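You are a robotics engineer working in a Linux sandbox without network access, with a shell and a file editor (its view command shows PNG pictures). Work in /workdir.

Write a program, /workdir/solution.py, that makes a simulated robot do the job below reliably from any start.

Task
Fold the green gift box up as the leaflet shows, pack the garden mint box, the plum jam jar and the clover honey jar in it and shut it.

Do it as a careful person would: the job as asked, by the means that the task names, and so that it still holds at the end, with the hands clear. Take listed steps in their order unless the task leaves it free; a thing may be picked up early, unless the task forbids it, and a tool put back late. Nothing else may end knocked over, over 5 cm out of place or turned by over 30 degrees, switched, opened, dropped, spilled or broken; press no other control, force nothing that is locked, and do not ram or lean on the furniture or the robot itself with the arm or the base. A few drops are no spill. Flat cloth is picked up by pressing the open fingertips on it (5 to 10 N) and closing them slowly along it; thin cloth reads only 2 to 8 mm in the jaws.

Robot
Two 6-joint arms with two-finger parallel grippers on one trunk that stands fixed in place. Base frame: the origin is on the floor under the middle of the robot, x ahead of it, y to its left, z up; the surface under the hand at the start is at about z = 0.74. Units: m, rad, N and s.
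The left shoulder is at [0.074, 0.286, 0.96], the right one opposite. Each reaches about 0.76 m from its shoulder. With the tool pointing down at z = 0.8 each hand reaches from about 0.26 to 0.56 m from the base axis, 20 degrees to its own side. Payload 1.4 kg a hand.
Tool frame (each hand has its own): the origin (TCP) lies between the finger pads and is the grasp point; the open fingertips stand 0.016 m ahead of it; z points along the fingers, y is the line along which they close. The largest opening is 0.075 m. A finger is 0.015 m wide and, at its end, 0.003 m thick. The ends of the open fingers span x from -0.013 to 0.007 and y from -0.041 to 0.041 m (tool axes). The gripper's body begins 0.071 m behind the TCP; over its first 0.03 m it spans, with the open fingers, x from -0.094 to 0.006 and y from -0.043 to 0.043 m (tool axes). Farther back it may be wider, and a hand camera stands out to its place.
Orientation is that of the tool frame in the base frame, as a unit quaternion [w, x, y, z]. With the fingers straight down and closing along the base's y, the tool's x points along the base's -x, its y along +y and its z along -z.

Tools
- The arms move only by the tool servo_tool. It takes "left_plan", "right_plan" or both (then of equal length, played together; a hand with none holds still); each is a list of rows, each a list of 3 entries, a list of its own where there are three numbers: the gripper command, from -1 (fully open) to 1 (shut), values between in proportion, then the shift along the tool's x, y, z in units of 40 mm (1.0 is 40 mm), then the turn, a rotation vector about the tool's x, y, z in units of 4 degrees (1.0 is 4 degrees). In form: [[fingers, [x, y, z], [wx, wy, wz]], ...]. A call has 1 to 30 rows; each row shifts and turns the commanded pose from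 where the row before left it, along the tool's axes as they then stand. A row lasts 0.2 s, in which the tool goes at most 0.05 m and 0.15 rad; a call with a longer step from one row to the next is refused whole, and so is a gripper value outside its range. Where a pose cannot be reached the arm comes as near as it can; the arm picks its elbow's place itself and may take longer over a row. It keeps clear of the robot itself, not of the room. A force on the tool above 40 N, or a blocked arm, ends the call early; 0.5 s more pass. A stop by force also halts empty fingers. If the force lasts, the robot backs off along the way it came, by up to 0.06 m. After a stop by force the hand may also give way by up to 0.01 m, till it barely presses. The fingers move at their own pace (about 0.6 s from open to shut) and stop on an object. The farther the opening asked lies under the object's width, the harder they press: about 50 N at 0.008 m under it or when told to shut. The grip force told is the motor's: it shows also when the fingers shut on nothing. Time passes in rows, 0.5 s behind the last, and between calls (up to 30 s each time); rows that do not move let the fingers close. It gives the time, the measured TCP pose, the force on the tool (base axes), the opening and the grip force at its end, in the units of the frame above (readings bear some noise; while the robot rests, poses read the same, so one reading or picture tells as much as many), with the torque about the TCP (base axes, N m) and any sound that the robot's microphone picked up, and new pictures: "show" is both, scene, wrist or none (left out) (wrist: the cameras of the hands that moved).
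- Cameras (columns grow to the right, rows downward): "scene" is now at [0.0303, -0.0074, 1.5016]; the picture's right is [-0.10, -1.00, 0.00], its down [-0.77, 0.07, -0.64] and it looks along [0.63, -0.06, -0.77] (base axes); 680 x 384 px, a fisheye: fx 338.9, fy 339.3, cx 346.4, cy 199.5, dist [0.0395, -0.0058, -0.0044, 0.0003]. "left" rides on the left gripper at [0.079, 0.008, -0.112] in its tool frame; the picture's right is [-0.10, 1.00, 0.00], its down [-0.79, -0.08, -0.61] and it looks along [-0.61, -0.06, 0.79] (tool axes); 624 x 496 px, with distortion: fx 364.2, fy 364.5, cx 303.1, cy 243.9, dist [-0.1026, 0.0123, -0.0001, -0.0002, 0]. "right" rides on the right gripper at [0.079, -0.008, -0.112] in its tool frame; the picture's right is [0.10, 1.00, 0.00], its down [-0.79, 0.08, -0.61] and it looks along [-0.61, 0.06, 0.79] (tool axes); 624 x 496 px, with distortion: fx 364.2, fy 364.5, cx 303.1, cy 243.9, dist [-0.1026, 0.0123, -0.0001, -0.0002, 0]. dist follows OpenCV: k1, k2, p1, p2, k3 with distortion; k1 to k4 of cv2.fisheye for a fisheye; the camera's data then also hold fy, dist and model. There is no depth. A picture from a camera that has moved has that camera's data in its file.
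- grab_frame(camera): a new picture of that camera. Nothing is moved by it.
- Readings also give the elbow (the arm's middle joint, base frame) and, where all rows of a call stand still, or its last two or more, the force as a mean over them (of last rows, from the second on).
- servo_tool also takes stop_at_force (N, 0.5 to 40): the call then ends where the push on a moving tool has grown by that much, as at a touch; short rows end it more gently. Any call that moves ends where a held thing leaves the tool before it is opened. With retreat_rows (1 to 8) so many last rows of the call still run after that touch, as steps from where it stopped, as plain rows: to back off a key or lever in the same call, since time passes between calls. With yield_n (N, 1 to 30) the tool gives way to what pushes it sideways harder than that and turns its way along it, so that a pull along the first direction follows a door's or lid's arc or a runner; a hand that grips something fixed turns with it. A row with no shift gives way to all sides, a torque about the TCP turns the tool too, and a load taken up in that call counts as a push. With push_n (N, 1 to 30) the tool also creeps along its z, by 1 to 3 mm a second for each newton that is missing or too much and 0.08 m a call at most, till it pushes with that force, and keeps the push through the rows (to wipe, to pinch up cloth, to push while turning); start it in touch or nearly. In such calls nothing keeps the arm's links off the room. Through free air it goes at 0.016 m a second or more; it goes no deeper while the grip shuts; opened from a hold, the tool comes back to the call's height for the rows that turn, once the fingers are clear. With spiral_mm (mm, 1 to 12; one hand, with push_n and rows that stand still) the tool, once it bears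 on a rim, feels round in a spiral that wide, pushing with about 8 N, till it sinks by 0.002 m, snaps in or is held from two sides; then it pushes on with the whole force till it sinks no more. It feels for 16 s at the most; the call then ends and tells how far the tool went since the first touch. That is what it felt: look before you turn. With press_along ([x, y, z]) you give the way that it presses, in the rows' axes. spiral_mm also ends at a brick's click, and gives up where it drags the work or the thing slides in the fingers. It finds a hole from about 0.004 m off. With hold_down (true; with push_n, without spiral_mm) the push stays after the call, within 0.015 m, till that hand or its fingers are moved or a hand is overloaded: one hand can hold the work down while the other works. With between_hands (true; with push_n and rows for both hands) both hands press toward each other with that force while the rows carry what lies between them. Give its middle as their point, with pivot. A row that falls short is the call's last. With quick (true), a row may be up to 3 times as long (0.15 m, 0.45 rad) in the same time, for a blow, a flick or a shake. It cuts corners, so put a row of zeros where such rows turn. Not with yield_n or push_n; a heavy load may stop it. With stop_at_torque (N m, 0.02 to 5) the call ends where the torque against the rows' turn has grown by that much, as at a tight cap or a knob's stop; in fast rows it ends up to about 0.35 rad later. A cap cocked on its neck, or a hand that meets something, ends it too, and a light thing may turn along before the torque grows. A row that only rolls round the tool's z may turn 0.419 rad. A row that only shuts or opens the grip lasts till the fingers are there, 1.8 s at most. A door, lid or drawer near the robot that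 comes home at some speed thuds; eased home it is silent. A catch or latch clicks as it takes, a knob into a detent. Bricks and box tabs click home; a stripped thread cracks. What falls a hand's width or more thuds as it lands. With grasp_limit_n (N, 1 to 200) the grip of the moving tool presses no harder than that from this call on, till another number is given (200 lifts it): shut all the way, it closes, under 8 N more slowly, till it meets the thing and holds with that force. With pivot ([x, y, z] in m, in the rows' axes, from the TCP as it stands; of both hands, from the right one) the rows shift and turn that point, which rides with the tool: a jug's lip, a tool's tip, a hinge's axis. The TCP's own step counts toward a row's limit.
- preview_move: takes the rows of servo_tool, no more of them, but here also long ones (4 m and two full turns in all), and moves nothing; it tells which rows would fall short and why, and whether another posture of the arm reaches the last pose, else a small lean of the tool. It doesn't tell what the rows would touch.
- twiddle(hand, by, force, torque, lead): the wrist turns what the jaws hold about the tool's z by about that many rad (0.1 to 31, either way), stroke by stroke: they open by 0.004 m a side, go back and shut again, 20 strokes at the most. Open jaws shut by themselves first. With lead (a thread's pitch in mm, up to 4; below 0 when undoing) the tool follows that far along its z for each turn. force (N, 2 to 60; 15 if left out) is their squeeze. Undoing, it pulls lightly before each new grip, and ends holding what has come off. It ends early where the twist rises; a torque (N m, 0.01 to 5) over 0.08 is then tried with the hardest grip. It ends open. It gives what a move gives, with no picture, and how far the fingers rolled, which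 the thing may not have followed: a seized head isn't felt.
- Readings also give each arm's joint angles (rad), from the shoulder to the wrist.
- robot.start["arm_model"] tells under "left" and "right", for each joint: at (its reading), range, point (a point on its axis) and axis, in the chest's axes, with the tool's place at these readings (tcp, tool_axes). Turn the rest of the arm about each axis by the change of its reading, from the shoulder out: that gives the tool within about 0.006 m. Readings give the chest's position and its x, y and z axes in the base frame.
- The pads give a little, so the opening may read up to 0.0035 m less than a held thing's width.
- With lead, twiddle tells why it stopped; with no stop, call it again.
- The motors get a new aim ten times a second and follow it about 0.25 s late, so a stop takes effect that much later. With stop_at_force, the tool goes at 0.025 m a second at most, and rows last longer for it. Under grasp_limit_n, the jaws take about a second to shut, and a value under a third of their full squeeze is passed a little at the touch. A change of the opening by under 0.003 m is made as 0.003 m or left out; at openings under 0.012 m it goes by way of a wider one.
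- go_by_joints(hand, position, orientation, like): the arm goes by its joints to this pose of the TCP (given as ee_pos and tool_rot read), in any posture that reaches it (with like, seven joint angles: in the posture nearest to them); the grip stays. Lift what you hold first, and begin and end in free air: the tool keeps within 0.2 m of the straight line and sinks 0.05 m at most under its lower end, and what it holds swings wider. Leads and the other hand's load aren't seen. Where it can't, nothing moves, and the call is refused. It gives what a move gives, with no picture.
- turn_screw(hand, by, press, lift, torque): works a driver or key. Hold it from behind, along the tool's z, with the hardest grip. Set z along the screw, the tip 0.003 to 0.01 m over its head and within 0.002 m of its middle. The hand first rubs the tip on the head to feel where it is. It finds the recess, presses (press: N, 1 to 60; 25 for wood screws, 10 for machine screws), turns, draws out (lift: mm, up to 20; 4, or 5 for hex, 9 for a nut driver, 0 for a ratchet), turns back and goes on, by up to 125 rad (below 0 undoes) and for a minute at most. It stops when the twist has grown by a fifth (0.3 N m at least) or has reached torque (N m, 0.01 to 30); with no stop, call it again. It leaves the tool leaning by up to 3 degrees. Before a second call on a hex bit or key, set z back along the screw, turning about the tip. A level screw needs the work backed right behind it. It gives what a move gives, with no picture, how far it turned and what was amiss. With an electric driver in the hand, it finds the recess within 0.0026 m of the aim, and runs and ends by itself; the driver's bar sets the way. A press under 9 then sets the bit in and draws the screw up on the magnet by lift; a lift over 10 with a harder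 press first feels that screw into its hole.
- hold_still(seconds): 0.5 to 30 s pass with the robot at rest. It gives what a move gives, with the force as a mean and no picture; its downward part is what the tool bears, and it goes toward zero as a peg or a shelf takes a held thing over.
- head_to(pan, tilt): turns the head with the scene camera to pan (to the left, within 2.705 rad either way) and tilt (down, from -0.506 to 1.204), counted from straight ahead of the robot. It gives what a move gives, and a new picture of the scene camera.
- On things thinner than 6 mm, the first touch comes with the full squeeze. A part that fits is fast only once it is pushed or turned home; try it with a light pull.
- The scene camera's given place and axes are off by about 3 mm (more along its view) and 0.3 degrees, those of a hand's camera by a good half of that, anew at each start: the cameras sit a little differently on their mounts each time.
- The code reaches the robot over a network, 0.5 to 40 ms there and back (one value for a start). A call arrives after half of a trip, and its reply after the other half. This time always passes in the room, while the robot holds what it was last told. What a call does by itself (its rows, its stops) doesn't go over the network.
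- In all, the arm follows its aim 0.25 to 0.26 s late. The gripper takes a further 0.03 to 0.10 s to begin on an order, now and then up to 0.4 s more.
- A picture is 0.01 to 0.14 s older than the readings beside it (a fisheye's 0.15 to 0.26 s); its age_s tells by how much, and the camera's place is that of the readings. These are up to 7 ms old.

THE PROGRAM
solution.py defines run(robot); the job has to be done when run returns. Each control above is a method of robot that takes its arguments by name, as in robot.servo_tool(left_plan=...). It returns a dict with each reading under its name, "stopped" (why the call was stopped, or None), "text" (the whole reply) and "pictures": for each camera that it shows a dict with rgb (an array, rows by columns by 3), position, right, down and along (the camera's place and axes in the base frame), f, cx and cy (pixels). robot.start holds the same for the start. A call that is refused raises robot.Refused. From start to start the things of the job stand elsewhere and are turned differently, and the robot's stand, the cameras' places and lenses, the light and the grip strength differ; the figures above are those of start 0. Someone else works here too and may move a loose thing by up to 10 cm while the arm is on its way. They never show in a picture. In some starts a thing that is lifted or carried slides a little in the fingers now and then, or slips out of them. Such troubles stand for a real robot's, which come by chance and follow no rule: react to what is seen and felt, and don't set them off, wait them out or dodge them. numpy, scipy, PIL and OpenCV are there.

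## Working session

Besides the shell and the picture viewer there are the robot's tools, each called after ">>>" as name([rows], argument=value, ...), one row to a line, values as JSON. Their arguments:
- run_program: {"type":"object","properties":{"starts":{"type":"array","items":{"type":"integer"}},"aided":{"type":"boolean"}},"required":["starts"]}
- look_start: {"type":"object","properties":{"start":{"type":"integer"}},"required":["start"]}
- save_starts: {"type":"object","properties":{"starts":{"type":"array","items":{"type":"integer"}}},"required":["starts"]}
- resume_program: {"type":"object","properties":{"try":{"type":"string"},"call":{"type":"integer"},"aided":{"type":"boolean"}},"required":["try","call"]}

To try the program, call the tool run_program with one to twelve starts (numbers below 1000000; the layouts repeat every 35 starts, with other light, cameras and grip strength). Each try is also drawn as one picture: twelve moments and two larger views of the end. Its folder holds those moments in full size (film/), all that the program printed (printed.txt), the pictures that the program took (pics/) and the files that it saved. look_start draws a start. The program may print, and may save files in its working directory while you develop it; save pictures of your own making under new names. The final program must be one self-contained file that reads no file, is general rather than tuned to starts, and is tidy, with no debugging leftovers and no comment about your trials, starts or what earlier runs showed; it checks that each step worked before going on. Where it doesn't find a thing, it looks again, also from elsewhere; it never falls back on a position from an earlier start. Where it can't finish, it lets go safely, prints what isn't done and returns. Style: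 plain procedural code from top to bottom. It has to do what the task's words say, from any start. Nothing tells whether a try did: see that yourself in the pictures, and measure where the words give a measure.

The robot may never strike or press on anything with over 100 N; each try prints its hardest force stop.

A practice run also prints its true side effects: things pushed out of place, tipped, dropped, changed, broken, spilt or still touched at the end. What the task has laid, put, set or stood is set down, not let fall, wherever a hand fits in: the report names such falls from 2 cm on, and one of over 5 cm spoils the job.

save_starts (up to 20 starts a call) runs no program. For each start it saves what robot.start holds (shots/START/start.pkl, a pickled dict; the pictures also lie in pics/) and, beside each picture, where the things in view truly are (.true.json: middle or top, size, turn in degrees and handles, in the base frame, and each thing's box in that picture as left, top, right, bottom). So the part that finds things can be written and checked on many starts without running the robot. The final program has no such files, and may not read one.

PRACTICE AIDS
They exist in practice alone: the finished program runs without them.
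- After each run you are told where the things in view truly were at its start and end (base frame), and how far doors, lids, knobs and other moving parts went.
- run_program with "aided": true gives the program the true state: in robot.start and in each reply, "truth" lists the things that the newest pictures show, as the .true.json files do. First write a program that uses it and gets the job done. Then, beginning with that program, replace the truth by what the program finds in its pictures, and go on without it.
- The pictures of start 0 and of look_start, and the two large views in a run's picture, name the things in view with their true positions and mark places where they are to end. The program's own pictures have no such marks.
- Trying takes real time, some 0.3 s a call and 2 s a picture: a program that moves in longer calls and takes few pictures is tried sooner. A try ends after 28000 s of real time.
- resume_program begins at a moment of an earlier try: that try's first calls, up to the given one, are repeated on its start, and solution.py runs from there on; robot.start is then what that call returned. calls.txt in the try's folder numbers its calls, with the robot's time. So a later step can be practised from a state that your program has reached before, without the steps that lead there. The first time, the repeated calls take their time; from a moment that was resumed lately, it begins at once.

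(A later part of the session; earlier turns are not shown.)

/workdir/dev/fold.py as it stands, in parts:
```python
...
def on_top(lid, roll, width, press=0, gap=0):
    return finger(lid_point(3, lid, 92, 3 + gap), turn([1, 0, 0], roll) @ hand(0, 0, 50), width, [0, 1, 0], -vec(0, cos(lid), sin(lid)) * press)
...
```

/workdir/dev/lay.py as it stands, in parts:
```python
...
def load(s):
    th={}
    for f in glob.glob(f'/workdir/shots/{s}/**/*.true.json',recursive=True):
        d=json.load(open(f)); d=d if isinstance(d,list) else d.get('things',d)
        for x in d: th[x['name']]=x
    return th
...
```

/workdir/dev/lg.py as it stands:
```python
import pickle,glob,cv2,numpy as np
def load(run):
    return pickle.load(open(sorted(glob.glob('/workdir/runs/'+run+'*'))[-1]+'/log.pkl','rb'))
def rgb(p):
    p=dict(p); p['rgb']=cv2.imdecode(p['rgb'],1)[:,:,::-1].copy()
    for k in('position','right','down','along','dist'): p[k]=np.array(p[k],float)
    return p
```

```bash
cd /workdir/dev && W=170 ./pr 073 | sed -E 's/ (lbe|lfe|rbe|rfe|low|row|liw|riw|lwt|rwt)=[0-9.]+//g'
```

```text
== /workdir/runs/073_start5
 T #1 ([0.417, 0.174, 0.741], -89.0, 0) llw=91.7 rlw=97.7 tuck=48.7
 r [-1.3 -21.2 159.9] aim [-1. -21. 160.] F [0. 0. 3.] w 42.2 0.0
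 T #9 ([0.417, 0.174, 0.741], -89.0, 0) B=91.2 F=89.4 lid=31 llw=91.7 rlw=97.7 tuck=72.4
 l [-10.9 67.1 35.3] aim [-10. 66. 36.] F [1. 4. 0.] w 0.0 41.6
 T #19 ([0.417, 0.174, 0.741], -89.0, 0) B=91.2 lid=31 llw=91.7 rlw=97.7 tuck=74.6
MARK u 19
 l [-9.3 61.1 36.6] aim [-10. 66. 36.] F [-1. -2. -1.] w 0.0 41.7
 r [-0.7 -27. 145.4] aim [-1. -29. 143.] F [1. -1. 1.] w 45.4 0.3
 T #24 ([0.417, 0.174, 0.741], -89.0, 0) B=91.2 F=89.4 lid=37 llw=91.7 rlw=97.7 tuck=85.8
 l [-9.4 60.4 36.2] aim [-10. 66. 36.] F [-0. -0. -0.] w 0.0 41.3
 r [-0.1 -24.2 131.6] aim [-1. -31. 128.] F [2. -1. 1.] w 45.4 0.5
 T #29 ([0.417, 0.173, 0.741], -89.0, 0) B=91.2 F=89.4 lid=40.6 llw=91.7 rlw=97.7 tuck=108.2
 l [-9.4 60.2 36.3] aim [-10. 66. 36.] F [0. -0. 0.] w 0.0 41.7
 r [1.1 -25.8 115.4] aim [-1. -28. 117.] F [4. -4. 3.] w 42.4 0.6
 T #34 ([0.417, 0.173, 0.741], -89.0, 0) B=91.2 F=89.4 lid=47.7 llw=91.7 rlw=97.7 tuck=115.6
 l [-9.4 63.3 35.8] aim [-10. 66. 36.] F [-1. -0. -0.] w 0.0 41.4
 r [-1.8 -23.5 107.7] aim [-1. -30. 103.] F [1. -3. 6.] w 40.2 3.9
 T #39 ([0.42, 0.177, 0.741], -90.0, 0) B=90.2 F=89.4 lid=52.4 llw=91.7 rlw=97.7 tuck=115.6
 l [-9.4 63.6 36.2] aim [-10. 66. 36.] F [-0. 2. 2.] w 0.0 41.8
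 r [-2.2 -26.4 89.3] aim [-1. -32. 85.] F [2. -4. 6.] w 44.8 3.4
 T #44 ([0.42, 0.178, 0.741], -90.0, 0) B=90.7 F=89.4 lid=63.4 llw=91.7 rlw=97.6 tuck=114.8
 r [-5.9 -60.8 92.6] aim [-1. -64. 87.] F [0. 1. 2.] w 72.8 1.1
 T #46 ([0.4, 0.178, 0.741], -90.0, 0) B=91.2 F=88.8 lid=62.2 llw=91.7 rlw=97.6 tuck=103.9
 r [0.7 -68.5 56.7] aim [-1. -70. 68.] F [-0. -1. 14.] w 72.6 0.5
 T #50 ([0.398, 0.177, 0.741], -90.0, 0) B=91.2 F=89.2 lid=91.1 llw=91.7 rlw=97.6 tuck=88.5
 T #54 ([0.398, 0.177, 0.741], -90.0, 0) B=91 F=89.3 lid=91.3 llw=91.7 rlw=97.6 tuck=88.3
 T #57 ([0.398, 0.177, 0.741], -90.0, 0) B=91 F=89.3 lid=91.3 llw=91.7 rlw=97.6 tuck=88.3
```

View /workdir/runs/073_start5/film.png

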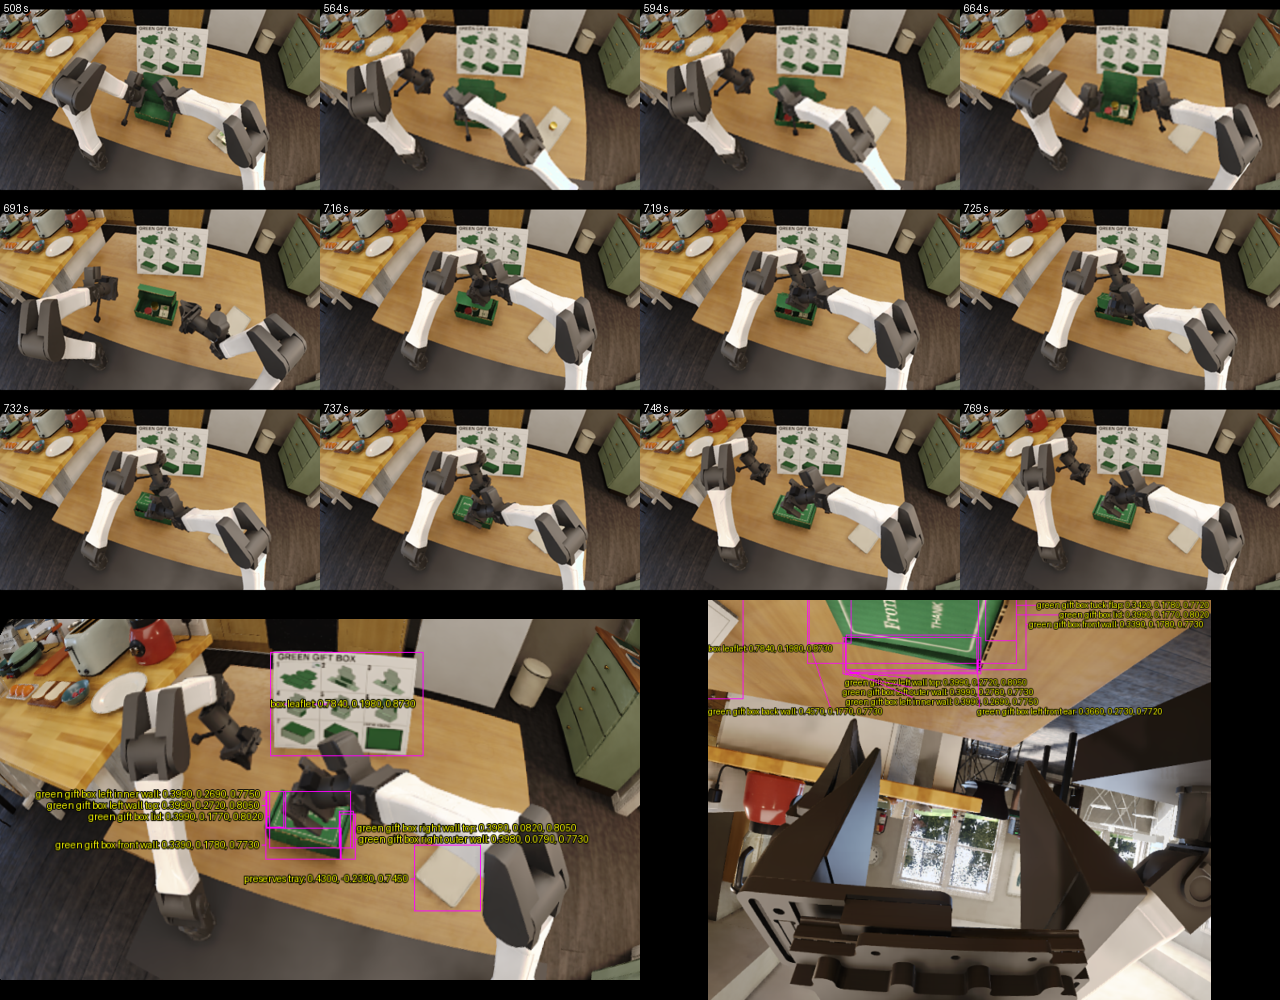

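```bash
cd /workdir/dev
cat blank0.py blank1.py ba.py; echo ------; cat old/an4.py; ls old
```

```text
from lg import *
from scipy.optimize import least_squares
# right half outline, mm, counter-clockwise seen from above (x right, y back)
HALF=np.array([(10,-121),(94,-121),(125,-121),(147,-105),(147,-63),(98,-61),(98,-59),(161,-59),(168,-57),(230,-56),(230,56),(168,57),(161,59),(98,59),(98,61),(147,63),(147,105),(125,121),(94,122),(85,122),(100,130),(120,150),(133,175),(138,200),(125,222),(85,236),(80,236),(78,280),(65,293)],float)
def full(half): return np.vstack([half,half[::-1]*[-1,1]])
def boxpose(t):
    return np.array([*t['centre'][:2],0.74]),Rz(np.radians(t['yaw']))
def ortho(p,bp,res=0.5,z=0.003,x0=-260,x1=260,y0=-140,y1=320):
    X,Y=np.meshgrid(np.arange(x0,x1,res),np.arange(y1,y0,-res))
    P=np.stack([X/1000,Y/1000,X*0+z],-1)@bp[1].T+bp[0]
    uv=project(p,P).astype(np.float32)
    return cv2.remap(p['rgb'],uv[...,0],uv[...,1],cv2.INTER_CUBIC),uv
def green(rgb):
    f=rgb.astype(np.float32)+8
    return np.log(f[...,1]/f[...,0])
def moved(p,x):
    c=dict(p); Q=Rot.from_rotvec(x[3:]).as_matrix()
    c['position']=p['position']+x[:3]
    for k in ('right','down','along'): c[k]=Q@p[k]
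    return c
def samples(poly,step=4):
    P=[];N=[]
    for a,b in zip(poly,np.roll(poly,-1,0)):
        L=np.linalg.norm(b-a)
        if L<8: continue
        n=int(L/step); t=(np.arange(n)+0.5)/n
        t=t[(t*L>2)&((1-t)*L>2)]
        P+= [a+(b-a)*s for s in t]; N+=[np.array([(b-a)[1],-(b-a)[0]])/L]*len(t)
    return np.array(P),np.array(N)
def fitcam(p,bp,poly,mask,z=0.0025):
    P,N=samples(poly)
    W=np.c_[P/1000,np.full(len(P),z)]@bp[1].T+bp[0]; Nw=np.c_[N,N[:,0]*0]@bp[1].T
    g=cv2.GaussianBlur(green(p['rgb']),(0,0),0.8)
    x=np.zeros(6)
    for rng in (45,35,25,15,8,5,4,3):
        c=moved(p,x); uv=project(c,W); n=project(c,W+Nw*0.001)-uv
        T=np.c_[-Nw[:,1],Nw[:,0],Nw[:,2]]; t=project(c,W+T*0.001)-uv; t/=np.linalg.norm(t,axis=1)[:,None]+1e-9
        nn=np.c_[t[:,1],-t[:,0]]; nn*=np.sign((nn*n).sum(1))[:,None]
        s=np.arange(-rng-2,rng+2.1,0.5)
        L=(uv[:,None]+nn[:,None]*s[None,:,None]).astype(np.float32)
        v=cv2.remap(g,L[...,0],L[...,1],cv2.INTER_LINEAR,borderValue=0)
        m=cv2.remap(mask,L[...,0],L[...,1],cv2.INTER_NEAREST,borderValue=0)
        d=(v[:,:-8]-v[:,8:])*(m[:,:-8]&m[:,8:])*(v[:,:-8]>0.15)*(v[:,8:]<0.05)
        d2=(v[:,3:-5]-v[:,5:-3])*(d>0.3)*np.exp(-(s[4:-4]/rng/1.5)**2)
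        k=d2.argmax(1); ok=d2.max(1)>0.1
        ok&=((W-c['position'])@c['along']>0.05)
        tg=uv+nn*s[4:-4][k][:,None]
        def res(x): return ((project(moved(p,x),W[ok])-tg[ok])*nn[ok]).sum(1)
        x=least_squares(lambda x:np.r_[res(x),x[:3]/0.03,x[3:]/0.1],x,loss='cauchy',f_scale=max(1,rng/4),x_scale=[.01,.01,.01,.03,.03,.03]).x
    r=res(x)
    return x,np.median(np.abs(r)),ok.sum()
def gripmask(pics):
    st=np.array([p['rgb'].astype(np.float32) for p in pics])
    m=(np.percentile(st.max(3),85,axis=0)<95).astype(np.uint8)
    return 1-cv2.dilate(cv2.morphologyEx(m,cv2.MORPH_CLOSE,np.ones((31,31))),np.ones((7,7)))
def process(run,poly):
    log=load(run)
    bp=boxpose([t for t in log[0][3]['truth'] if t['name']=='green gift box'][0])
    out=[]; last=None; prev=None
    for n,name,kw,r in log:
        if 'left_joint angles' in r: prev=last; last=r
        if name=='grab_frame': out.append(dict(h=kw['camera'],p=rgb(r['pictures'][kw['camera']]),r=last,prev=prev))
    for h in SIDE:
        mask=gripmask([o['p'] for o in out if o['h']==h])
        for o in out:
            if o['h']==h: o['mask']=mask; o['x'],o['err'],o['n']=fitcam(o['p'],bp,poly,mask)
    return bp,out
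if __name__=='__main__':
    bp,out=process('005_start5',full(HALF))
    acc=0;wt=0
    for o in out:
        c=moved(o['p'],o['x']); im,uv=ortho(c,bp,res=0.33)
        m=cv2.remap(o['mask'],uv[...,0],uv[...,1],cv2.INTER_NEAREST,borderValue=0).astype(np.float32)
        w=m*np.abs(np.gradient(uv[...,0],axis=0)*np.gradient(uv[...,1],axis=1)-np.gradient(uv[...,0],axis=1)*np.gradient(uv[...,1],axis=0))**2*(o['err']<1.5)
        acc=acc+im*w[...,None]; wt=wt+w
    print(np.round([o['err'] for o in out],1))
    im=(acc/(wt[...,None]+1e-12)).astype(np.uint8)[:,:,::-1].copy()
    cv2.imwrite('ortho.png',im)
    for x in range(-240,260,20): cv2.line(im,(int((x+260)/.33),0),(int((x+260)/.33),2000),(255,255,255) if x%100==0 else (90,90,90),1)
    for y in range(-120,320,20): cv2.line(im,(0,int((320-y)/.33)),(2000,int((320-y)/.33)),(255,255,255) if y%100==0 else (90,90,90),1)
    cv2.polylines(im,[np.int32(np.c_[(full(HALF)[:,0]+260)/.33,(320-full(HALF)[:,1])/.33])],True,(0,0,255),1)
    cv2.imwrite('t.png',im)
from blank0 import *
HALF=np.array([(10,-121.5),(94,-121.5),(125,-120),(147,-105),(147,-64),(98,-62.5),(98,-61.5),(160,-61.5),(160,-57),(228.5,-55),(228.5,55),(160,57),(160,61.5),(98,61.5),(98,62.5),(147,64),(147,105),(125,121),(94,122),(85,125),(100,131),(115,143),(128,160),(138,178),(138,213),(85,234),(81,236),(81,276),(76,288),(65,293)],float)
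if __name__=='__main__':
  res={}
  for run in ('005_start5','005_start4'):
    bp,out=process(run,full(HALF))
    print(np.round([o['err'] for o in out],1))
    for o in out: print(o['h'][0],(o['x'][:3]*1000).round(1),np.degrees(o['x'][3:]).round(1),end=' | ') if 0 else 0
    res[run]=(bp,out)
  pickle.dump(res,open('cal.pkl','wb'))
  bp,out=res['005_start5']
  acc=0;wt=0
  for o in out:
        c=moved(o['p'],o['x']); im,uv=ortho(c,bp,res=0.33)
        uv=np.clip(uv,-1e3,2e3)
        m=cv2.remap(o['mask'],uv[...,0],uv[...,1],cv2.INTER_NEAREST,borderValue=0).astype(np.float32)
        w=m*np.abs(np.gradient(uv[...,0],axis=0)*np.gradient(uv[...,1],axis=1)-np.gradient(uv[...,0],axis=1)*np.gradient(uv[...,1],axis=0))*(o['err']<1.5)
        acc=acc+im*w[...,None]; wt=wt+w
  im=(acc/(wt[...,None]+1e-12)).astype(np.uint8)[:,:,::-1].copy()
  cv2.imwrite('ortho.png',im)
  cv2.polylines(im,[np.int32(np.c_[(full(HALF)[:,0]+260)/.33,(320-full(HALF)[:,1])/.33])],True,(0,0,255),1)
  cv2.imwrite('t.png',im)
from blank1 import *
SLOT=[np.array([(87,y0),(87,y1),(92,y1),(92,y0)],float) for y0,y1 in ((19.5,44.5),(-44.5,-19.5))]
def edges(half,slot):
    A=[];B=[]
    for poly in [full(half)]+[s for s in slot]+[(s*[-1,1])[::-1] for s in slot]:
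        A.append(poly);B.append(np.roll(poly,-1,0))
    return np.vstack(A),np.vstack(B)
def esamples(A,B,step=4):
    E=[];T=[]
    for i,(a,b) in enumerate(zip(A,B)):
        L=np.linalg.norm(b-a)
        if L<8 or (abs(a[1]-b[1])<3 and 60<abs(a[1])<65 and min(abs(a[0]),abs(b[0]))<100) or (a[0]*b[0]<0 and a[1]<0): continue
        n=int(L/step); t=(np.arange(n)+0.5)/n
        t=t[(t*L>2)&((1-t)*L>2)]
        for s in t:
            p=a+(b-a)*s
            if abs(p[0])>225 and 18<abs(p[1])<46: continue
            E.append(i);T.append(s)
    return np.array(E),np.array(T)
def measure(c,bp,P,N,mask,rng=3):
    W=np.c_[P/1000,np.full(len(P),0.003)]@bp[1].T+bp[0]; Nw=np.c_[N,N[:,0]*0]@bp[1].T
    f=cv2.GaussianBlur(c['rgb'].astype(np.float32),(0,0),0.5)
    g=f[...,1]-f[...,0]
    uv=project(c,W); n=project(c,W+Nw*0.001)-uv
    T=np.c_[-Nw[:,1],Nw[:,0],Nw[:,2]]; t=project(c,W+T*0.001)-uv; t/=np.linalg.norm(t,axis=1)[:,None]+1e-9
    nn=np.c_[t[:,1],-t[:,0]]; nn*=np.sign((nn*n).sum(1))[:,None]
    s=np.arange(-rng-1.5,rng+1.6,0.25)
    L=(uv[:,None]+nn[:,None]*s[None,:,None]).astype(np.float32)
    v=sum(cv2.remap(g,L[...,0]+t[:,:1].astype(np.float32)*k,L[...,1]+t[:,1:].astype(np.float32)*k,cv2.INTER_LINEAR) for k in (-1,0,1))/3
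    m=cv2.remap(mask,L[...,0],L[...,1],cv2.INTER_NEAREST,borderValue=0).min(1)>0
    hi=v[:,:4].mean(1); lo=v[:,-4:].mean(1)
    view=c['position']-W; view/=np.linalg.norm(view,axis=1)[:,None]
    facing=(view*Nw).sum(1)
    lev=(hi+lo)/2
    off=s[0]+0.25*((np.clip((v-lo[:,None])/(hi-lo+1e-6)[:,None],-0.1,1.1)).sum(1)-0.5)
    # a side that faces the camera shows as a dark band: count it by its share
    side=((project(c,W-[0,0,0.003])-uv)*nn).sum(1)
    off-=np.where(side>0,side*np.clip((8-lo)/(hi-lo+1e-6),0,1),0)
    ok=m&(hi>20)&(lo<-8)&((W-c['position'])@c['along']>0.05)&(np.abs(off)<rng)&(side<2.5)
    return ok,uv+nn*off[:,None],nn
def PN(half,slot,E,T):
    A,B=edges(half,slot); d=(B-A)[E]
    return A[E]+d*T[:,None],np.c_[d[:,1],-d[:,0]]/np.linalg.norm(d,axis=1)[:,None]
if __name__=='__main__':
    res=pickle.load(open('cal.pkl','rb'))
    half=HALF.copy(); slot=[s.copy() for s in SLOT]
    E,T=esamples(*edges(half,slot))
    for it in range(5):
        P,N=PN(half,slot,E,T); A,B=edges(half,slot)
        rows=[]
        for run,(bp,out) in res.items():
            W=np.c_[P/1000,np.full(len(P),0.003)]@bp[1].T+bp[0]; Nw=np.c_[N,N[:,0]*0]@bp[1].T
            for o in out:
                for k in range(2):
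                    ok,tg,nn=measure(moved(o['p'],o['x']),bp,P,N,o['mask'],rng=4 if it==0 else 2.5)
                    f=lambda x:((project(moved(o['p'],x),W[ok])-tg[ok])*nn[ok]).sum(1)
                    sol=least_squares(lambda x:np.r_[f(x),x[:3]/0.1,x[3:]/0.3],o['x'],loss='cauchy',f_scale=0.5,x_scale=[.01,.01,.01,.03,.03,.03]); o['x']=sol.x
                o['meas']=(W[ok],tg[ok],nn[ok]); o['err']=np.median(np.abs(f(o['x']))); o['n']=ok.sum()
                c=moved(o['p'],o['x']); gain=((project(c,W[ok]+Nw[ok]*0.001)-project(c,W[ok]))*nn[ok]).sum(1)
                if o['err']<0.4: rows.append(np.c_[np.nonzero(ok)[0],f(o['x']),gain])
        rows=np.vstack(rows); idx=rows[:,0].astype(int)
        def g(x):
            h=half+x[:half.size].reshape(-1,2); sl=[s+[x[-4],x[-3]*np.sign(s[0,1])]+(s-s.mean(0))*x[-2:]*0.1 for s in slot]
            return h,sl
        def rr(x):
            P2,_=PN(*g(x),E,T); return np.r_[rows[:,1]+((P2-P)*N).sum(1)[idx]*rows[:,2],x*0.7]
        x=least_squares(rr,np.zeros(half.size+4),loss='soft_l1',f_scale=0.3).x
        half,slot=g(x); print(it,np.median(np.abs(rows[:,1])),np.abs(x).max())
    print(half.round(1).tolist(),[s.round(1).tolist() for s in slot])
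    print(np.round([o['err'] for r in res.values() for o in r[1]],2))
    pickle.dump(res,open('cal2.pkl','wb'))
------
from an3 import *
import copy
half=np.array([[10.0, -121.3], [94, -121.6], [124.2, -118.5], [147.7, -104.8], [147.7, -64.0], [98.0, -62.5], [98.0, -61.5], [160.0, -61.5], [160.0, -57], [227.9, -54], [228.0, 54], [160.0, 57], [160.0, 61.5], [98.0, 61.5], [98.0, 62.5], [148.2, 64.0], [148.3, 105.6], [123.4, 119.5], [97.2, 121.2], [84.7, 125.4], [103.5, 132.3], [116.7, 143.0], [130.3, 160.1], [139.5, 176.2], [139.3, 212.7], [84.6, 232.3], [81.3, 236.0], [80.8, 277.7], [75.3, 288.1], [64.6, 294.1]])
slot=[np.array(s) for s in [[[86.9, 19.5], [86.9, 44.5], [92.4, 44.5], [92.4, 19.5]], [[86.9, -44.5], [86.9, -19.5], [92.4, -19.5], [92.4, -44.5]]]]
E,T=esamples(*edges(half,slot))
terms=['off','comp','back','gsign','base','mount','lens']
sizes=dict(off=6,comp=6,back=6,mount=6,base=6,gsign=6,lens=4)
sig=dict(off=0.05,comp=0.01,back=0.005,mount=np.r_[[0.002]*3,[0.003]*3],base=np.r_[[0.008]*3,0.01,0.01,0.01],gsign=0.005,lens=np.array([2,2,2,0.005]))
def un(x):
    d={};i=0
    for t in terms: d[t]=x[i:i+sizes[t]]*sig[t]; i+=sizes[t]
    return d
def cam(o,d):
    h=o['h']
    q=o['q']+d['off']+d['comp']*o['g']+d['back']*o['s']+d['gsign']*np.tanh(o['g']/0.1)
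    p,R=fk(h,q); b=np.array([0.06,0.3*SIDE[h],0.9])
    Q=rv(d['base'][3:]); c=camat(o,Q@(p-b)+b+d['base'][:3],Q@R,d['mount'])
    c['f']=c['f']+d['lens'][0];c['fy']=c['fy']+d['lens'][0];c['cx']=c['cx']+d['lens'][1];c['cy']=c['cy']+d['lens'][2];c['dist']=c['dist']+[d['lens'][3],0,0,0,0]
    return c
sets=[]
for run,(bp,out) in res.items():
    for h in SIDE:
        os=[o for o in out if o['h']==h]
        for o in os:
            o['q']=joints(h,o['r'][h+'_joint angles']); o['fk']=fk(h,o['q']); o['g']=gravity(h,o['q']); o['s']=np.sign(o['q']-joints(h,o['prev'][h+'_joint angles'])); o['c']=moved(o['p'],o['x'])
        sets.append(dict(bp=bp,os=os,x=np.zeros(40),h=h))
for it in range(6):
    P,N=PN(half,slot,E,T)
    dP=[]
    def g(x):
        return half+x[:half.size].reshape(-1,2),[s+[x[-4],x[-3]*np.sign(s[0,1])]+(s-s.mean(0))*x[-2:]*0.1 for s in slot]
    n=half.size+4
    D=np.array([((PN(*g(np.eye(n)[i]*1e-3),E,T)[0]-P)*N).sum(1)*1e3 for i in range(n)]).T
    H=np.eye(n+160)*1.0; H[:n,:n]*=0.5; b=np.zeros(n+160); allr=[]
    for k,st in enumerate(sets):
        bp=st['bp']; W=np.c_[P/1000,np.full(len(P),0.003)]@bp[1].T+bp[0]; Nw=np.c_[N,N[:,0]*0]@bp[1].T
        sl=slice(n+40*k,n+40*k+40); b[sl]+=st['x']
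        for o in st['os']:
            ok,tg,nn=measure(o['c'],bp,P,N,o['mask'],rng=4 if it<3 else 3)
            f=lambda x,W=W:((project(cam(o,un(x)),W[ok])-tg[ok])*nn[ok]).sum(1)
            r=f(st['x']); J=np.zeros((len(r),n+160))
            J[:,sl]=np.array([(f(st['x']+1e-4*e)-r)/1e-4 for e in np.eye(40)]).T
            J[:,:n]=(f(st['x'],W+Nw*0.001)-r)[:,None]*D[ok]*(it>1)
            w=0.3/(1+(r/(20 if it==0 else 2 if it==1 else 1))**2)
            H+=J.T@(J*w[:,None]); b+=J.T@(r*w); allr.append(r)
    dx=-np.linalg.solve(H,b)
    half,slot=g(dx[:n])
    for k,st in enumerate(sets):
        st['x']+=dx[n+40*k:n+40*k+40]
        if it>0:
            for o in st['os']: o['c']=cam(o,un(st['x']))
    print(it,np.median(np.abs(np.concatenate(allr))),np.abs(dx[:n]).max())
print(half.round(1).tolist(),[s.round(1).tolist() for s in slot])
for st in sets:
    d=un(st['x']); print(st['h'])
    for t in terms: print('    ',t,d[t] if t=='lens' else np.degrees(d[t]).round(2) if t not in('mount','base') else np.r_[d[t][:3]*1000,np.degrees(d[t][3:])].round(2))
an1.py
an11.py
an2.py
an3.py
an4.py
an6.py
an7.py
an8.py
an9.py
base.py
e1.py
e10.py
e11.py
e2.py
e3.py
e4.py
e5.py
e6.py
e7.py
e8.py
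e9.py
fold_v1.py
lib0.py
m0.jpg
m1.jpg
m2.jpg
m3.jpg
mont.py
mont2.py
motion.py
```

```bash
cd /workdir/dev && cat e33.py e36.py e37.py e38.py; python3 - <<'E'
import pickle,glob,json
from lay import load
print({tuple(load(s)['green gift box']['size']) for s in range(35)}, {tuple(v['size']) for s in range(35) for k,v in load(s).items() if 'jar' in k or 'mint' in k or 'tray' in k})
d=pickle.load(open('/workdir/shots/3/start.pkl','rb'))
print(d.keys())
for c,p in d['pictures'].items(): print(c,{k:(v if k!='rgb' else v.shape) for k,v in p.items()})
print(d['text'][:1500])
E
```

```text
def main(robot):
    cal5()
    jump('right',pose((400,-60,200),hand(-60,-30,20),0)); jump('left',pose((-40,-70,120),hand(-90),75)); wait(.5)
    pinch('left',(168.2,0),0,60.3,hand(-90,-90,6),55,5); truth(t='rel',set_box=True)
    pinch('left',(-35,-59),-90,62.6,hand(180),48,5); truth(t='rel',set_box=True)
    pinch('left',(-168.2,0),180,60.3,hand(-90),55,5); truth(t='rel',set_box=True)
    pinch('left',(87.1,190),0,53.4,hand(-90,-90,30),50,5); truth(t='rel',set_box=True)
    expect(front=21,inner=22,right_wing=16)
    for side in (-1,1):
        pinch('left',(side*94.9,86),90-90*side,54.5,hand(-90,-90,10),58,5,2); truth(t='rel',set_box=True)
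        flip_ear(side,148); truth(set_box=True)
    expect(back_ear=86)
    mark('p')
    travel('left',pose((-170,-40,130),hand(200,200,30),75))
    hold("right",(82,16),hand(0,-20,39))
    overfold_front(145); truth(('scene','left'),set_box=True); expect(front=83)
    mark('f')
    grip_front('left')
    let_go('right'); truth(set_box=True)
    fold_ear('right',-1,142); truth(set_box=True); expect(right_front_ear=82)
    grip_front('right'); release('left'); truth(set_box=True)
    fold_ear('left',-1,142); truth(set_box=True); expect(left_front_ear=80)
    release('right'); truth(set_box=True)
    mark('g')
    travel('right',pose((200,-20,150),hand(-20,-20,40),75))
    hold('left',(5,10),own('left',hand(0,-20,30)))
    raise_lid(); truth(set_box=True); expect(back=76,right_wing=0)
    mark('b')
    let_go('left',110)
    travel('left',pose((-200,0,130),hand(-90,-90,30),0))
    p,R,w,F=S['right']['aim']; move('right',[(p+[0.04,0.03,0],R,w,F)],speed=50); settle('right'); truth(set_box=True)
    mark('h')
    roll_side('left'); expect(back=88)
    mark('q')
    latch('left')
    mark('l')
def main(robot):
    travel('left',pose((-170,-40,130),hand(200,200,30),75))
    hold("right",(82,16),hand(0,-20,39),28)
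    overfold_front(156); truth(('scene','left'),set_box=True); expect(front=88)
    mark('f')
    grip_front('left',88)
    let_go('right'); truth(set_box=True)
    fold_ear('right',-1,142); truth(set_box=True); expect(right_front_ear=82)
    grip_front('right',88); release('left'); truth(set_box=True)
    fold_ear('left',-1,142); truth(set_box=True); expect(left_front_ear=80)
    carry('right',0.385,0.18,-92); release('right'); truth(set_box=True)
    mark('g')
    travel('right',pose((200,-20,150),hand(-20,-20,40),75))
    hold('left',(15,32),own('left',hand(0,-30,30)),14); truth(set_box=True)
    raise_lid(); a=truth(set_box=True); expect(back=76,right_wing=0)
    if a.get('B',70)<60: return
    mark('b')
    let_go('left',110)
    travel('left',pose((-200,0,130),hand(-90,-90,30),0)); truth(set_box=True)
    roll_side('left'); expect(back=88); truth(set_box=True)
    mark('q')
    if not latch('left'): return
    mark('l')
    move('left',[side_key('left',(80,0,90),0,30,pitch=40)],grasp_limit_n=200); truth(set_box=True)
    grip_side('left'); release_lid('right'); truth(set_box=True); expect(front=87,back=87,left_outer=90,left_top=90,left_inner=90,left_back_ear=90,left_front_ear=90)
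    carry('left',0.415,0.17,-90); truth(set_box=True)
    mark('a')
    travel('right',pose((230,-20,170),hand(-45,-45,40),0))
    roll_side('right',False)
    mark('q2')
    latch('right')
    move('right',[side_key('right',(80,0,90),0,30,pitch=40)],grasp_limit_n=200); truth(set_box=True)
    mark('r')
def main(robot):
    grip_front('right',88); carry('right',0.395,0.17,-103); release('right'); truth(set_box=True)
    travel('right',pose((200,-20,150),hand(-20,-20,40),75))
    hold('left',(15,32),own('left',hand(0,-30,30)),14); truth(set_box=True)
    raise_lid(); a=truth(set_box=True); expect(back=76,right_wing=0)
    if a.get('B',70)<60: return
    mark('b')
    let_go('left',110)
    travel('left',pose((-200,0,130),hand(-90,-90,30),0)); truth(set_box=True)
    roll_side('left'); expect(back=88); truth(set_box=True)
    mark('q')
    if not latch('left'): return
    mark('l')
    move('left',[side_key('left',(80,0,90),0,30,pitch=40)],grasp_limit_n=200); truth(set_box=True)
    grip_side('left'); release_lid('right'); truth(set_box=True); expect(front=87,back=87,left_outer=90,left_top=90,left_inner=90,left_back_ear=90,left_front_ear=90)
    carry('left',0.415,0.17,-90); truth(set_box=True)
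    mark('a')
    travel('right',pose((230,-20,170),hand(-45,-45,40),0))
    roll_side('right',False)
    mark('q2')
    latch('right')
    move('right',[side_key('right',(80,0,90),0,30,pitch=40)],grasp_limit_n=200); truth(set_box=True)
    mark('r')
def main(robot):
    if not latch('left'): return
    mark('l')
    move('left',[side_key('left',(80,0,90),0,30,pitch=40)],grasp_limit_n=200); truth(set_box=True)
    grip_side('left'); release_lid('right'); truth(set_box=True); expect(front=87,back=87,left_outer=90,left_top=90,left_inner=90,left_back_ear=90,left_front_ear=90)
    carry('left',0.415,0.17,-90); truth(set_box=True)
    mark('a')
    travel('right',pose((230,-20,170),hand(-45,-45,40),0))
    roll_side('right',False)
    mark('q2')
    latch('right')
    move('right',[side_key('right',(80,0,90),0,30,pitch=40)],grasp_limit_n=200); truth(set_box=True)
    mark('r')
{(0.196, 0.118, 0.003)} {(0.07, 0.045, 0.026), (0.13, 0.27, 0.011), (0.043, 0.043, 0.038)}
dict_keys(['stopped', 'text', 'time_s', 'left_ee_pos', 'left_tool_rot', 'left_wrist_force', 'left_torque', 'left_width', 'left_gripper_force', 'left_joint angles', 'left_elbow', 'right_ee_pos', 'right_tool_rot', 'right_wrist_force', 'right_torque', 'right_width', 'right_gripper_force', 'right_joint angles', 'right_elbow', 'chest position', 'chest axes', 'head pan, tilt', 'pictures', 'arm_model'])
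scene {'position': array([ 0.0218, -0.0283,  1.4973]), 'right': array([-0.3859, -0.9226,  0.    ]), 'down': array([-0.7434,  0.3109, -0.5922]), 'along': array([ 0.5464, -0.2285, -0.8058]), 'f': 338.9, 'cx': 346.4, 'cy': 199.5, 'fy': 339.3, 'dist': array([ 0.0395, -0.0058, -0.0044,  0.0003]), 'model': 'fisheye', 'age_s': 0.195, 'rgb': (384, 680, 3)}
right {'position': array([ 0.2498, -0.2771,  1.0629]), 'right': array([-0.1041,  0.9944,  0.0178]), 'down': array([0.7803, 0.0706, 0.6215]), 'along': array([ 0.6168,  0.0785, -0.7832]), 'f': 364.2, 'cx': 303.1, 'cy': 243.9, 'fy': 364.5, 'dist': array([-1.026e-01,  1.230e-02, -1.000e-04, -2.000e-04,  0.000e+00]), 'model': 'radial', 'age_s': 0.031, 'rgb': (496, 624, 3)}
left {'position': array([0.1897, 0.0583, 1.0628]), 'right': array([0.1117, 0.9937, 0.0056]), 'down': array([ 0.7721, -0.0904,  0.6291]), 'along': array([ 0.6257, -0.0659, -0.7773]), 'f': 364.2, 'cx': 303.1, 'cy': 243.9, 'fy': 364.5, 'dist': array([-1.026e-01,  1.230e-02, -1.000e-04, -2.000e-04,  0.000e+00]), 'model': 'radial', 'age_s': 0.04, 'rgb': (496, 624, 3)}
time_s: 0.0
left_ee_pos: [0.2712, 0.0504, 0.953]
left_tool_rot: [0.011, 0.007, 1.0, 0.002]
left_wrist_force: [0.3, 0.1, 0.8]
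left_torque: [0.02, -0.03, -0.03]
left_width: 0.075
left_gripper_force: 0.0
left_joint angles: [0.785, 0.318, 0.0, 1.559, 1.251, 1.59, 0.77]
left_elbow: [0.132, 0.2279, 1.211]
right_ee_pos: [0.3294, -0.2664, 0.9516]
right_tool_rot: [0.006, -0.004, 1.0, 0.01]
right_wrist_force: [0.0, 0.2, 0.2]
right_torque: [0.04, -0.04, 0.04]
right_width: 0.075
right_gripper_force: 0.1
right_joint angles: [0.098, 0.157, 0.0, 1.766, 1.204, 1.553, 0.091]
right_elbow: [0.1209, -0.294, 1.221]
chest position: [0.0001, 0.0001, 0.9599]
chest axes: [[1.0, 0.0, 0.0], [0.0, 1.0, 0.0], [0.0, 0.0, 1.0]]
head pan, tilt: [-0.396, 0.937]
```

```bash
cd /workdir/dev && cat cam.py lg.py; cat old/an3.py | head -30; sed -n '/^def main/,$p' /workdir/runs/005_start5/solution.py | head -50; python3 - <<'E'
import pickle,cv2,numpy as np
ims=[]
for s in range(0,35,3):
    d=pickle.load(open(f'/workdir/shots/{s}/start.pkl','rb'))
    im=d['pictures']['scene']['rgb'][:,:,::-1].copy(); cv2.putText(im,str(s),(4,24),0,0.8,(0,255,255),2); ims.append(cv2.resize(im,None,fx=.75,fy=.75,interpolation=cv2.INTER_AREA))
cv2.imwrite('t.jpg',np.vstack([np.hstack(ims[i:i+3]) for i in range(0,12,3)]))
E
```

```text
import numpy as np, cv2
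def project(c, P):
    P=np.asarray(P,float)
    Rm=np.array([c['right'],c['down'],c['along']],float)
    q=(P-np.asarray(c['position']))@Rm.T
    d=np.asarray(c['dist'])
    if c['model']=='fisheye':
        r=np.hypot(q[...,0],q[...,1])+1e-12
        t=np.arctan2(r,q[...,2]); t2=t*t
        s=t*(1+t2*(d[0]+t2*(d[1]+t2*(d[2]+t2*d[3]))))/r
        x,y=q[...,0]*s,q[...,1]*s
    else:
        z=np.maximum(q[...,2],1e-3)
        a,b=q[...,0]/z,q[...,1]/z
        r2=a*a+b*b
        k=1+r2*(d[0]+r2*(d[1]+r2*d[4]))
        x=a*k+2*d[2]*a*b+d[3]*(r2+2*a*a); y=b*k+d[2]*(r2+2*b*b)+2*d[3]*a*b
    return np.stack([c['f']*x+c['cx'],c['fy']*y+c['cy']],-1)
def topview(c,z=0.74,x0=0.0,x1=1.1,y0=-0.7,y1=0.9,res=0.002):
    xs=np.arange(x1,x0,-res); ys=np.arange(y1,y0,-res)
    X,Y=np.meshgrid(xs,ys,indexing='ij')
    uv=project(c,np.stack([X,Y,X*0+z],-1)).astype(np.float32)
    return cv2.remap(c['rgb'],uv[...,0],uv[...,1],cv2.INTER_LINEAR)
import pickle,glob,cv2,numpy as np
def load(run):
    return pickle.load(open(sorted(glob.glob('/workdir/runs/'+run+'*'))[-1]+'/log.pkl','rb'))
def rgb(p):
    p=dict(p); p['rgb']=cv2.imdecode(p['rgb'],1)[:,:,::-1].copy()
    for k in('position','right','down','along','dist'): p[k]=np.array(p[k],float)
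    return p
from ba import *
res=pickle.load(open('cal2.pkl','rb'))
def frames(h,q):
    out=[]
    R=Rz(q[0]); p=np.array([0.06,0.3*SIDE[h],0.96]); out.append((p,R[:,2])); p=p+R@[0.02,0,0]
    out.append((p,R[:,1])); R=R@Ry(q[1]); p=p+R@[0,0,0.264]
    out.append((p,R[:,1])); R=R@Ry(q[2]); p=p+R@[-0.06,0,0.245]
    out.append((p,R[:,1])); R=R@Ry(q[3]); p=p+R@[0,0,0.074]
    out.append((p,R[:,0])); R=R@Rx(q[4]); out.append((p,R[:,2])); R=R@Rz(q[5])
    return out,p,R
def gravity(h,q):
    fr,w,R=frames(h,q)
    ms=[(1.47,(fr[1][0]+fr[2][0])/2,2),(0.98,(fr[2][0]+fr[3][0])/2,3),(0.47,(fr[3][0]+w)/2,4),(0.4,w,5),(0.55,w+R@[0.005,0,0.09],6)]
    return np.array([sum(np.cross(c-p,[0,0,-9.81*m])@a for m,c,k in ms if k>j) for j,(p,a) in enumerate(fr)])
def rv(x): return Rot.from_rotvec(x).as_matrix()
def camat(o,pt,Rt,xm):
    c=o['p']; p,R=o['fk']; d=dict(c)
    d['position']=pt+Rt@(R.T@(c['position']-p)+xm[:3]); Q=Rt@rv(xm[3:])@R.T
    for k in ('right','down','along'): d[k]=Q@c[k]
    return d
def fit(os,h,terms,verbose=True):
    sizes=dict(off=6,comp=6,back=6,mount=6,world=6,tcprot=3,planerot=3,gsign=6,planepos=3,toolrot=3)
    sig=dict(off=0.05,comp=0.01,back=0.01,mount=np.r_[[0.002]*3,[0.003]*3],world=np.r_[[0.001]*3,0.001,0.001,0.006],tcprot=0.05,planerot=0.05,gsign=0.01,planepos=0.01,toolrot=0.05)
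    def un(x):
        d={k:np.zeros(n) for k,n in sizes.items()};i=0
        for t in terms: d[t]=x[i:i+sizes[t]]*sig[t]; i+=sizes[t]
        return d
    def cams(x):
        d=un(x); cs=[]
        for o in os:
def main(robot):
    init(robot)
    rng=np.random.default_rng(1)
    box=[t for t in robot.start['truth'] if t['name']=='green gift box'][0]
    c=np.array(box['centre'])
    park={'left':[0.25,0.55,0.98],'right':[0.25,-0.5,0.98]}
    for h in SIDE: jump(h,park[h],DOWN)
    send({h:[(S[h]['qc'],1)]*3 for h in SIDE})
    take(robot.head_to(pan=0.3,tilt=1.0))
    for h in SIDE:
        poses=[]
        while len(poses)<30:
            R=rot([0,0,1],rng.uniform(-120,120))@DOWN
            t=rng.uniform(0,45); a=rng.uniform(0,2*np.pi)
            R=rot([np.cos(a),np.sin(a),0],t)@R
            cp,cd=CAM(h); d=R@cd
            if d[2]>-0.75: continue
            aim=c+np.r_[rng.uniform(-0.05,0.1),rng.uniform(-0.08,0.08),0]
            p=aim-d*rng.uniform(0.26,0.38)-R@cp
            q,m=ik(h,p,R)
            if m<0.1 or p[2]<0.85 or p[0]>0.52 or p[0]<0.22: continue
            poses.append(q)
        # nearest neighbour order
        cur=S[h]['qc']
        while poses:
            i=int(np.argmin([np.abs(q-cur).max() for q in poses])); cur=poses.pop(i)
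            qc=cur+DEAD*np.sign(cur-S[h]['q'])
            plan=jline(h,qc)
            if min(fk(h,v)[0][2] for v,g in plan)<0.81: print('skip'); cur=S[h]['qc']; continue
            r=send({h:plan+[plan[-1]]*3})
            print(h,np.round(cur,2),np.round(cur-S[h]['q'],3),np.round((fk(h,cur)[0]-fk(h,S[h]['q'])[0])*1000,1))
            robot.grab_frame(camera=h)
        send({h:jline(h,ik(h,park[h],DOWN)[0])})
```

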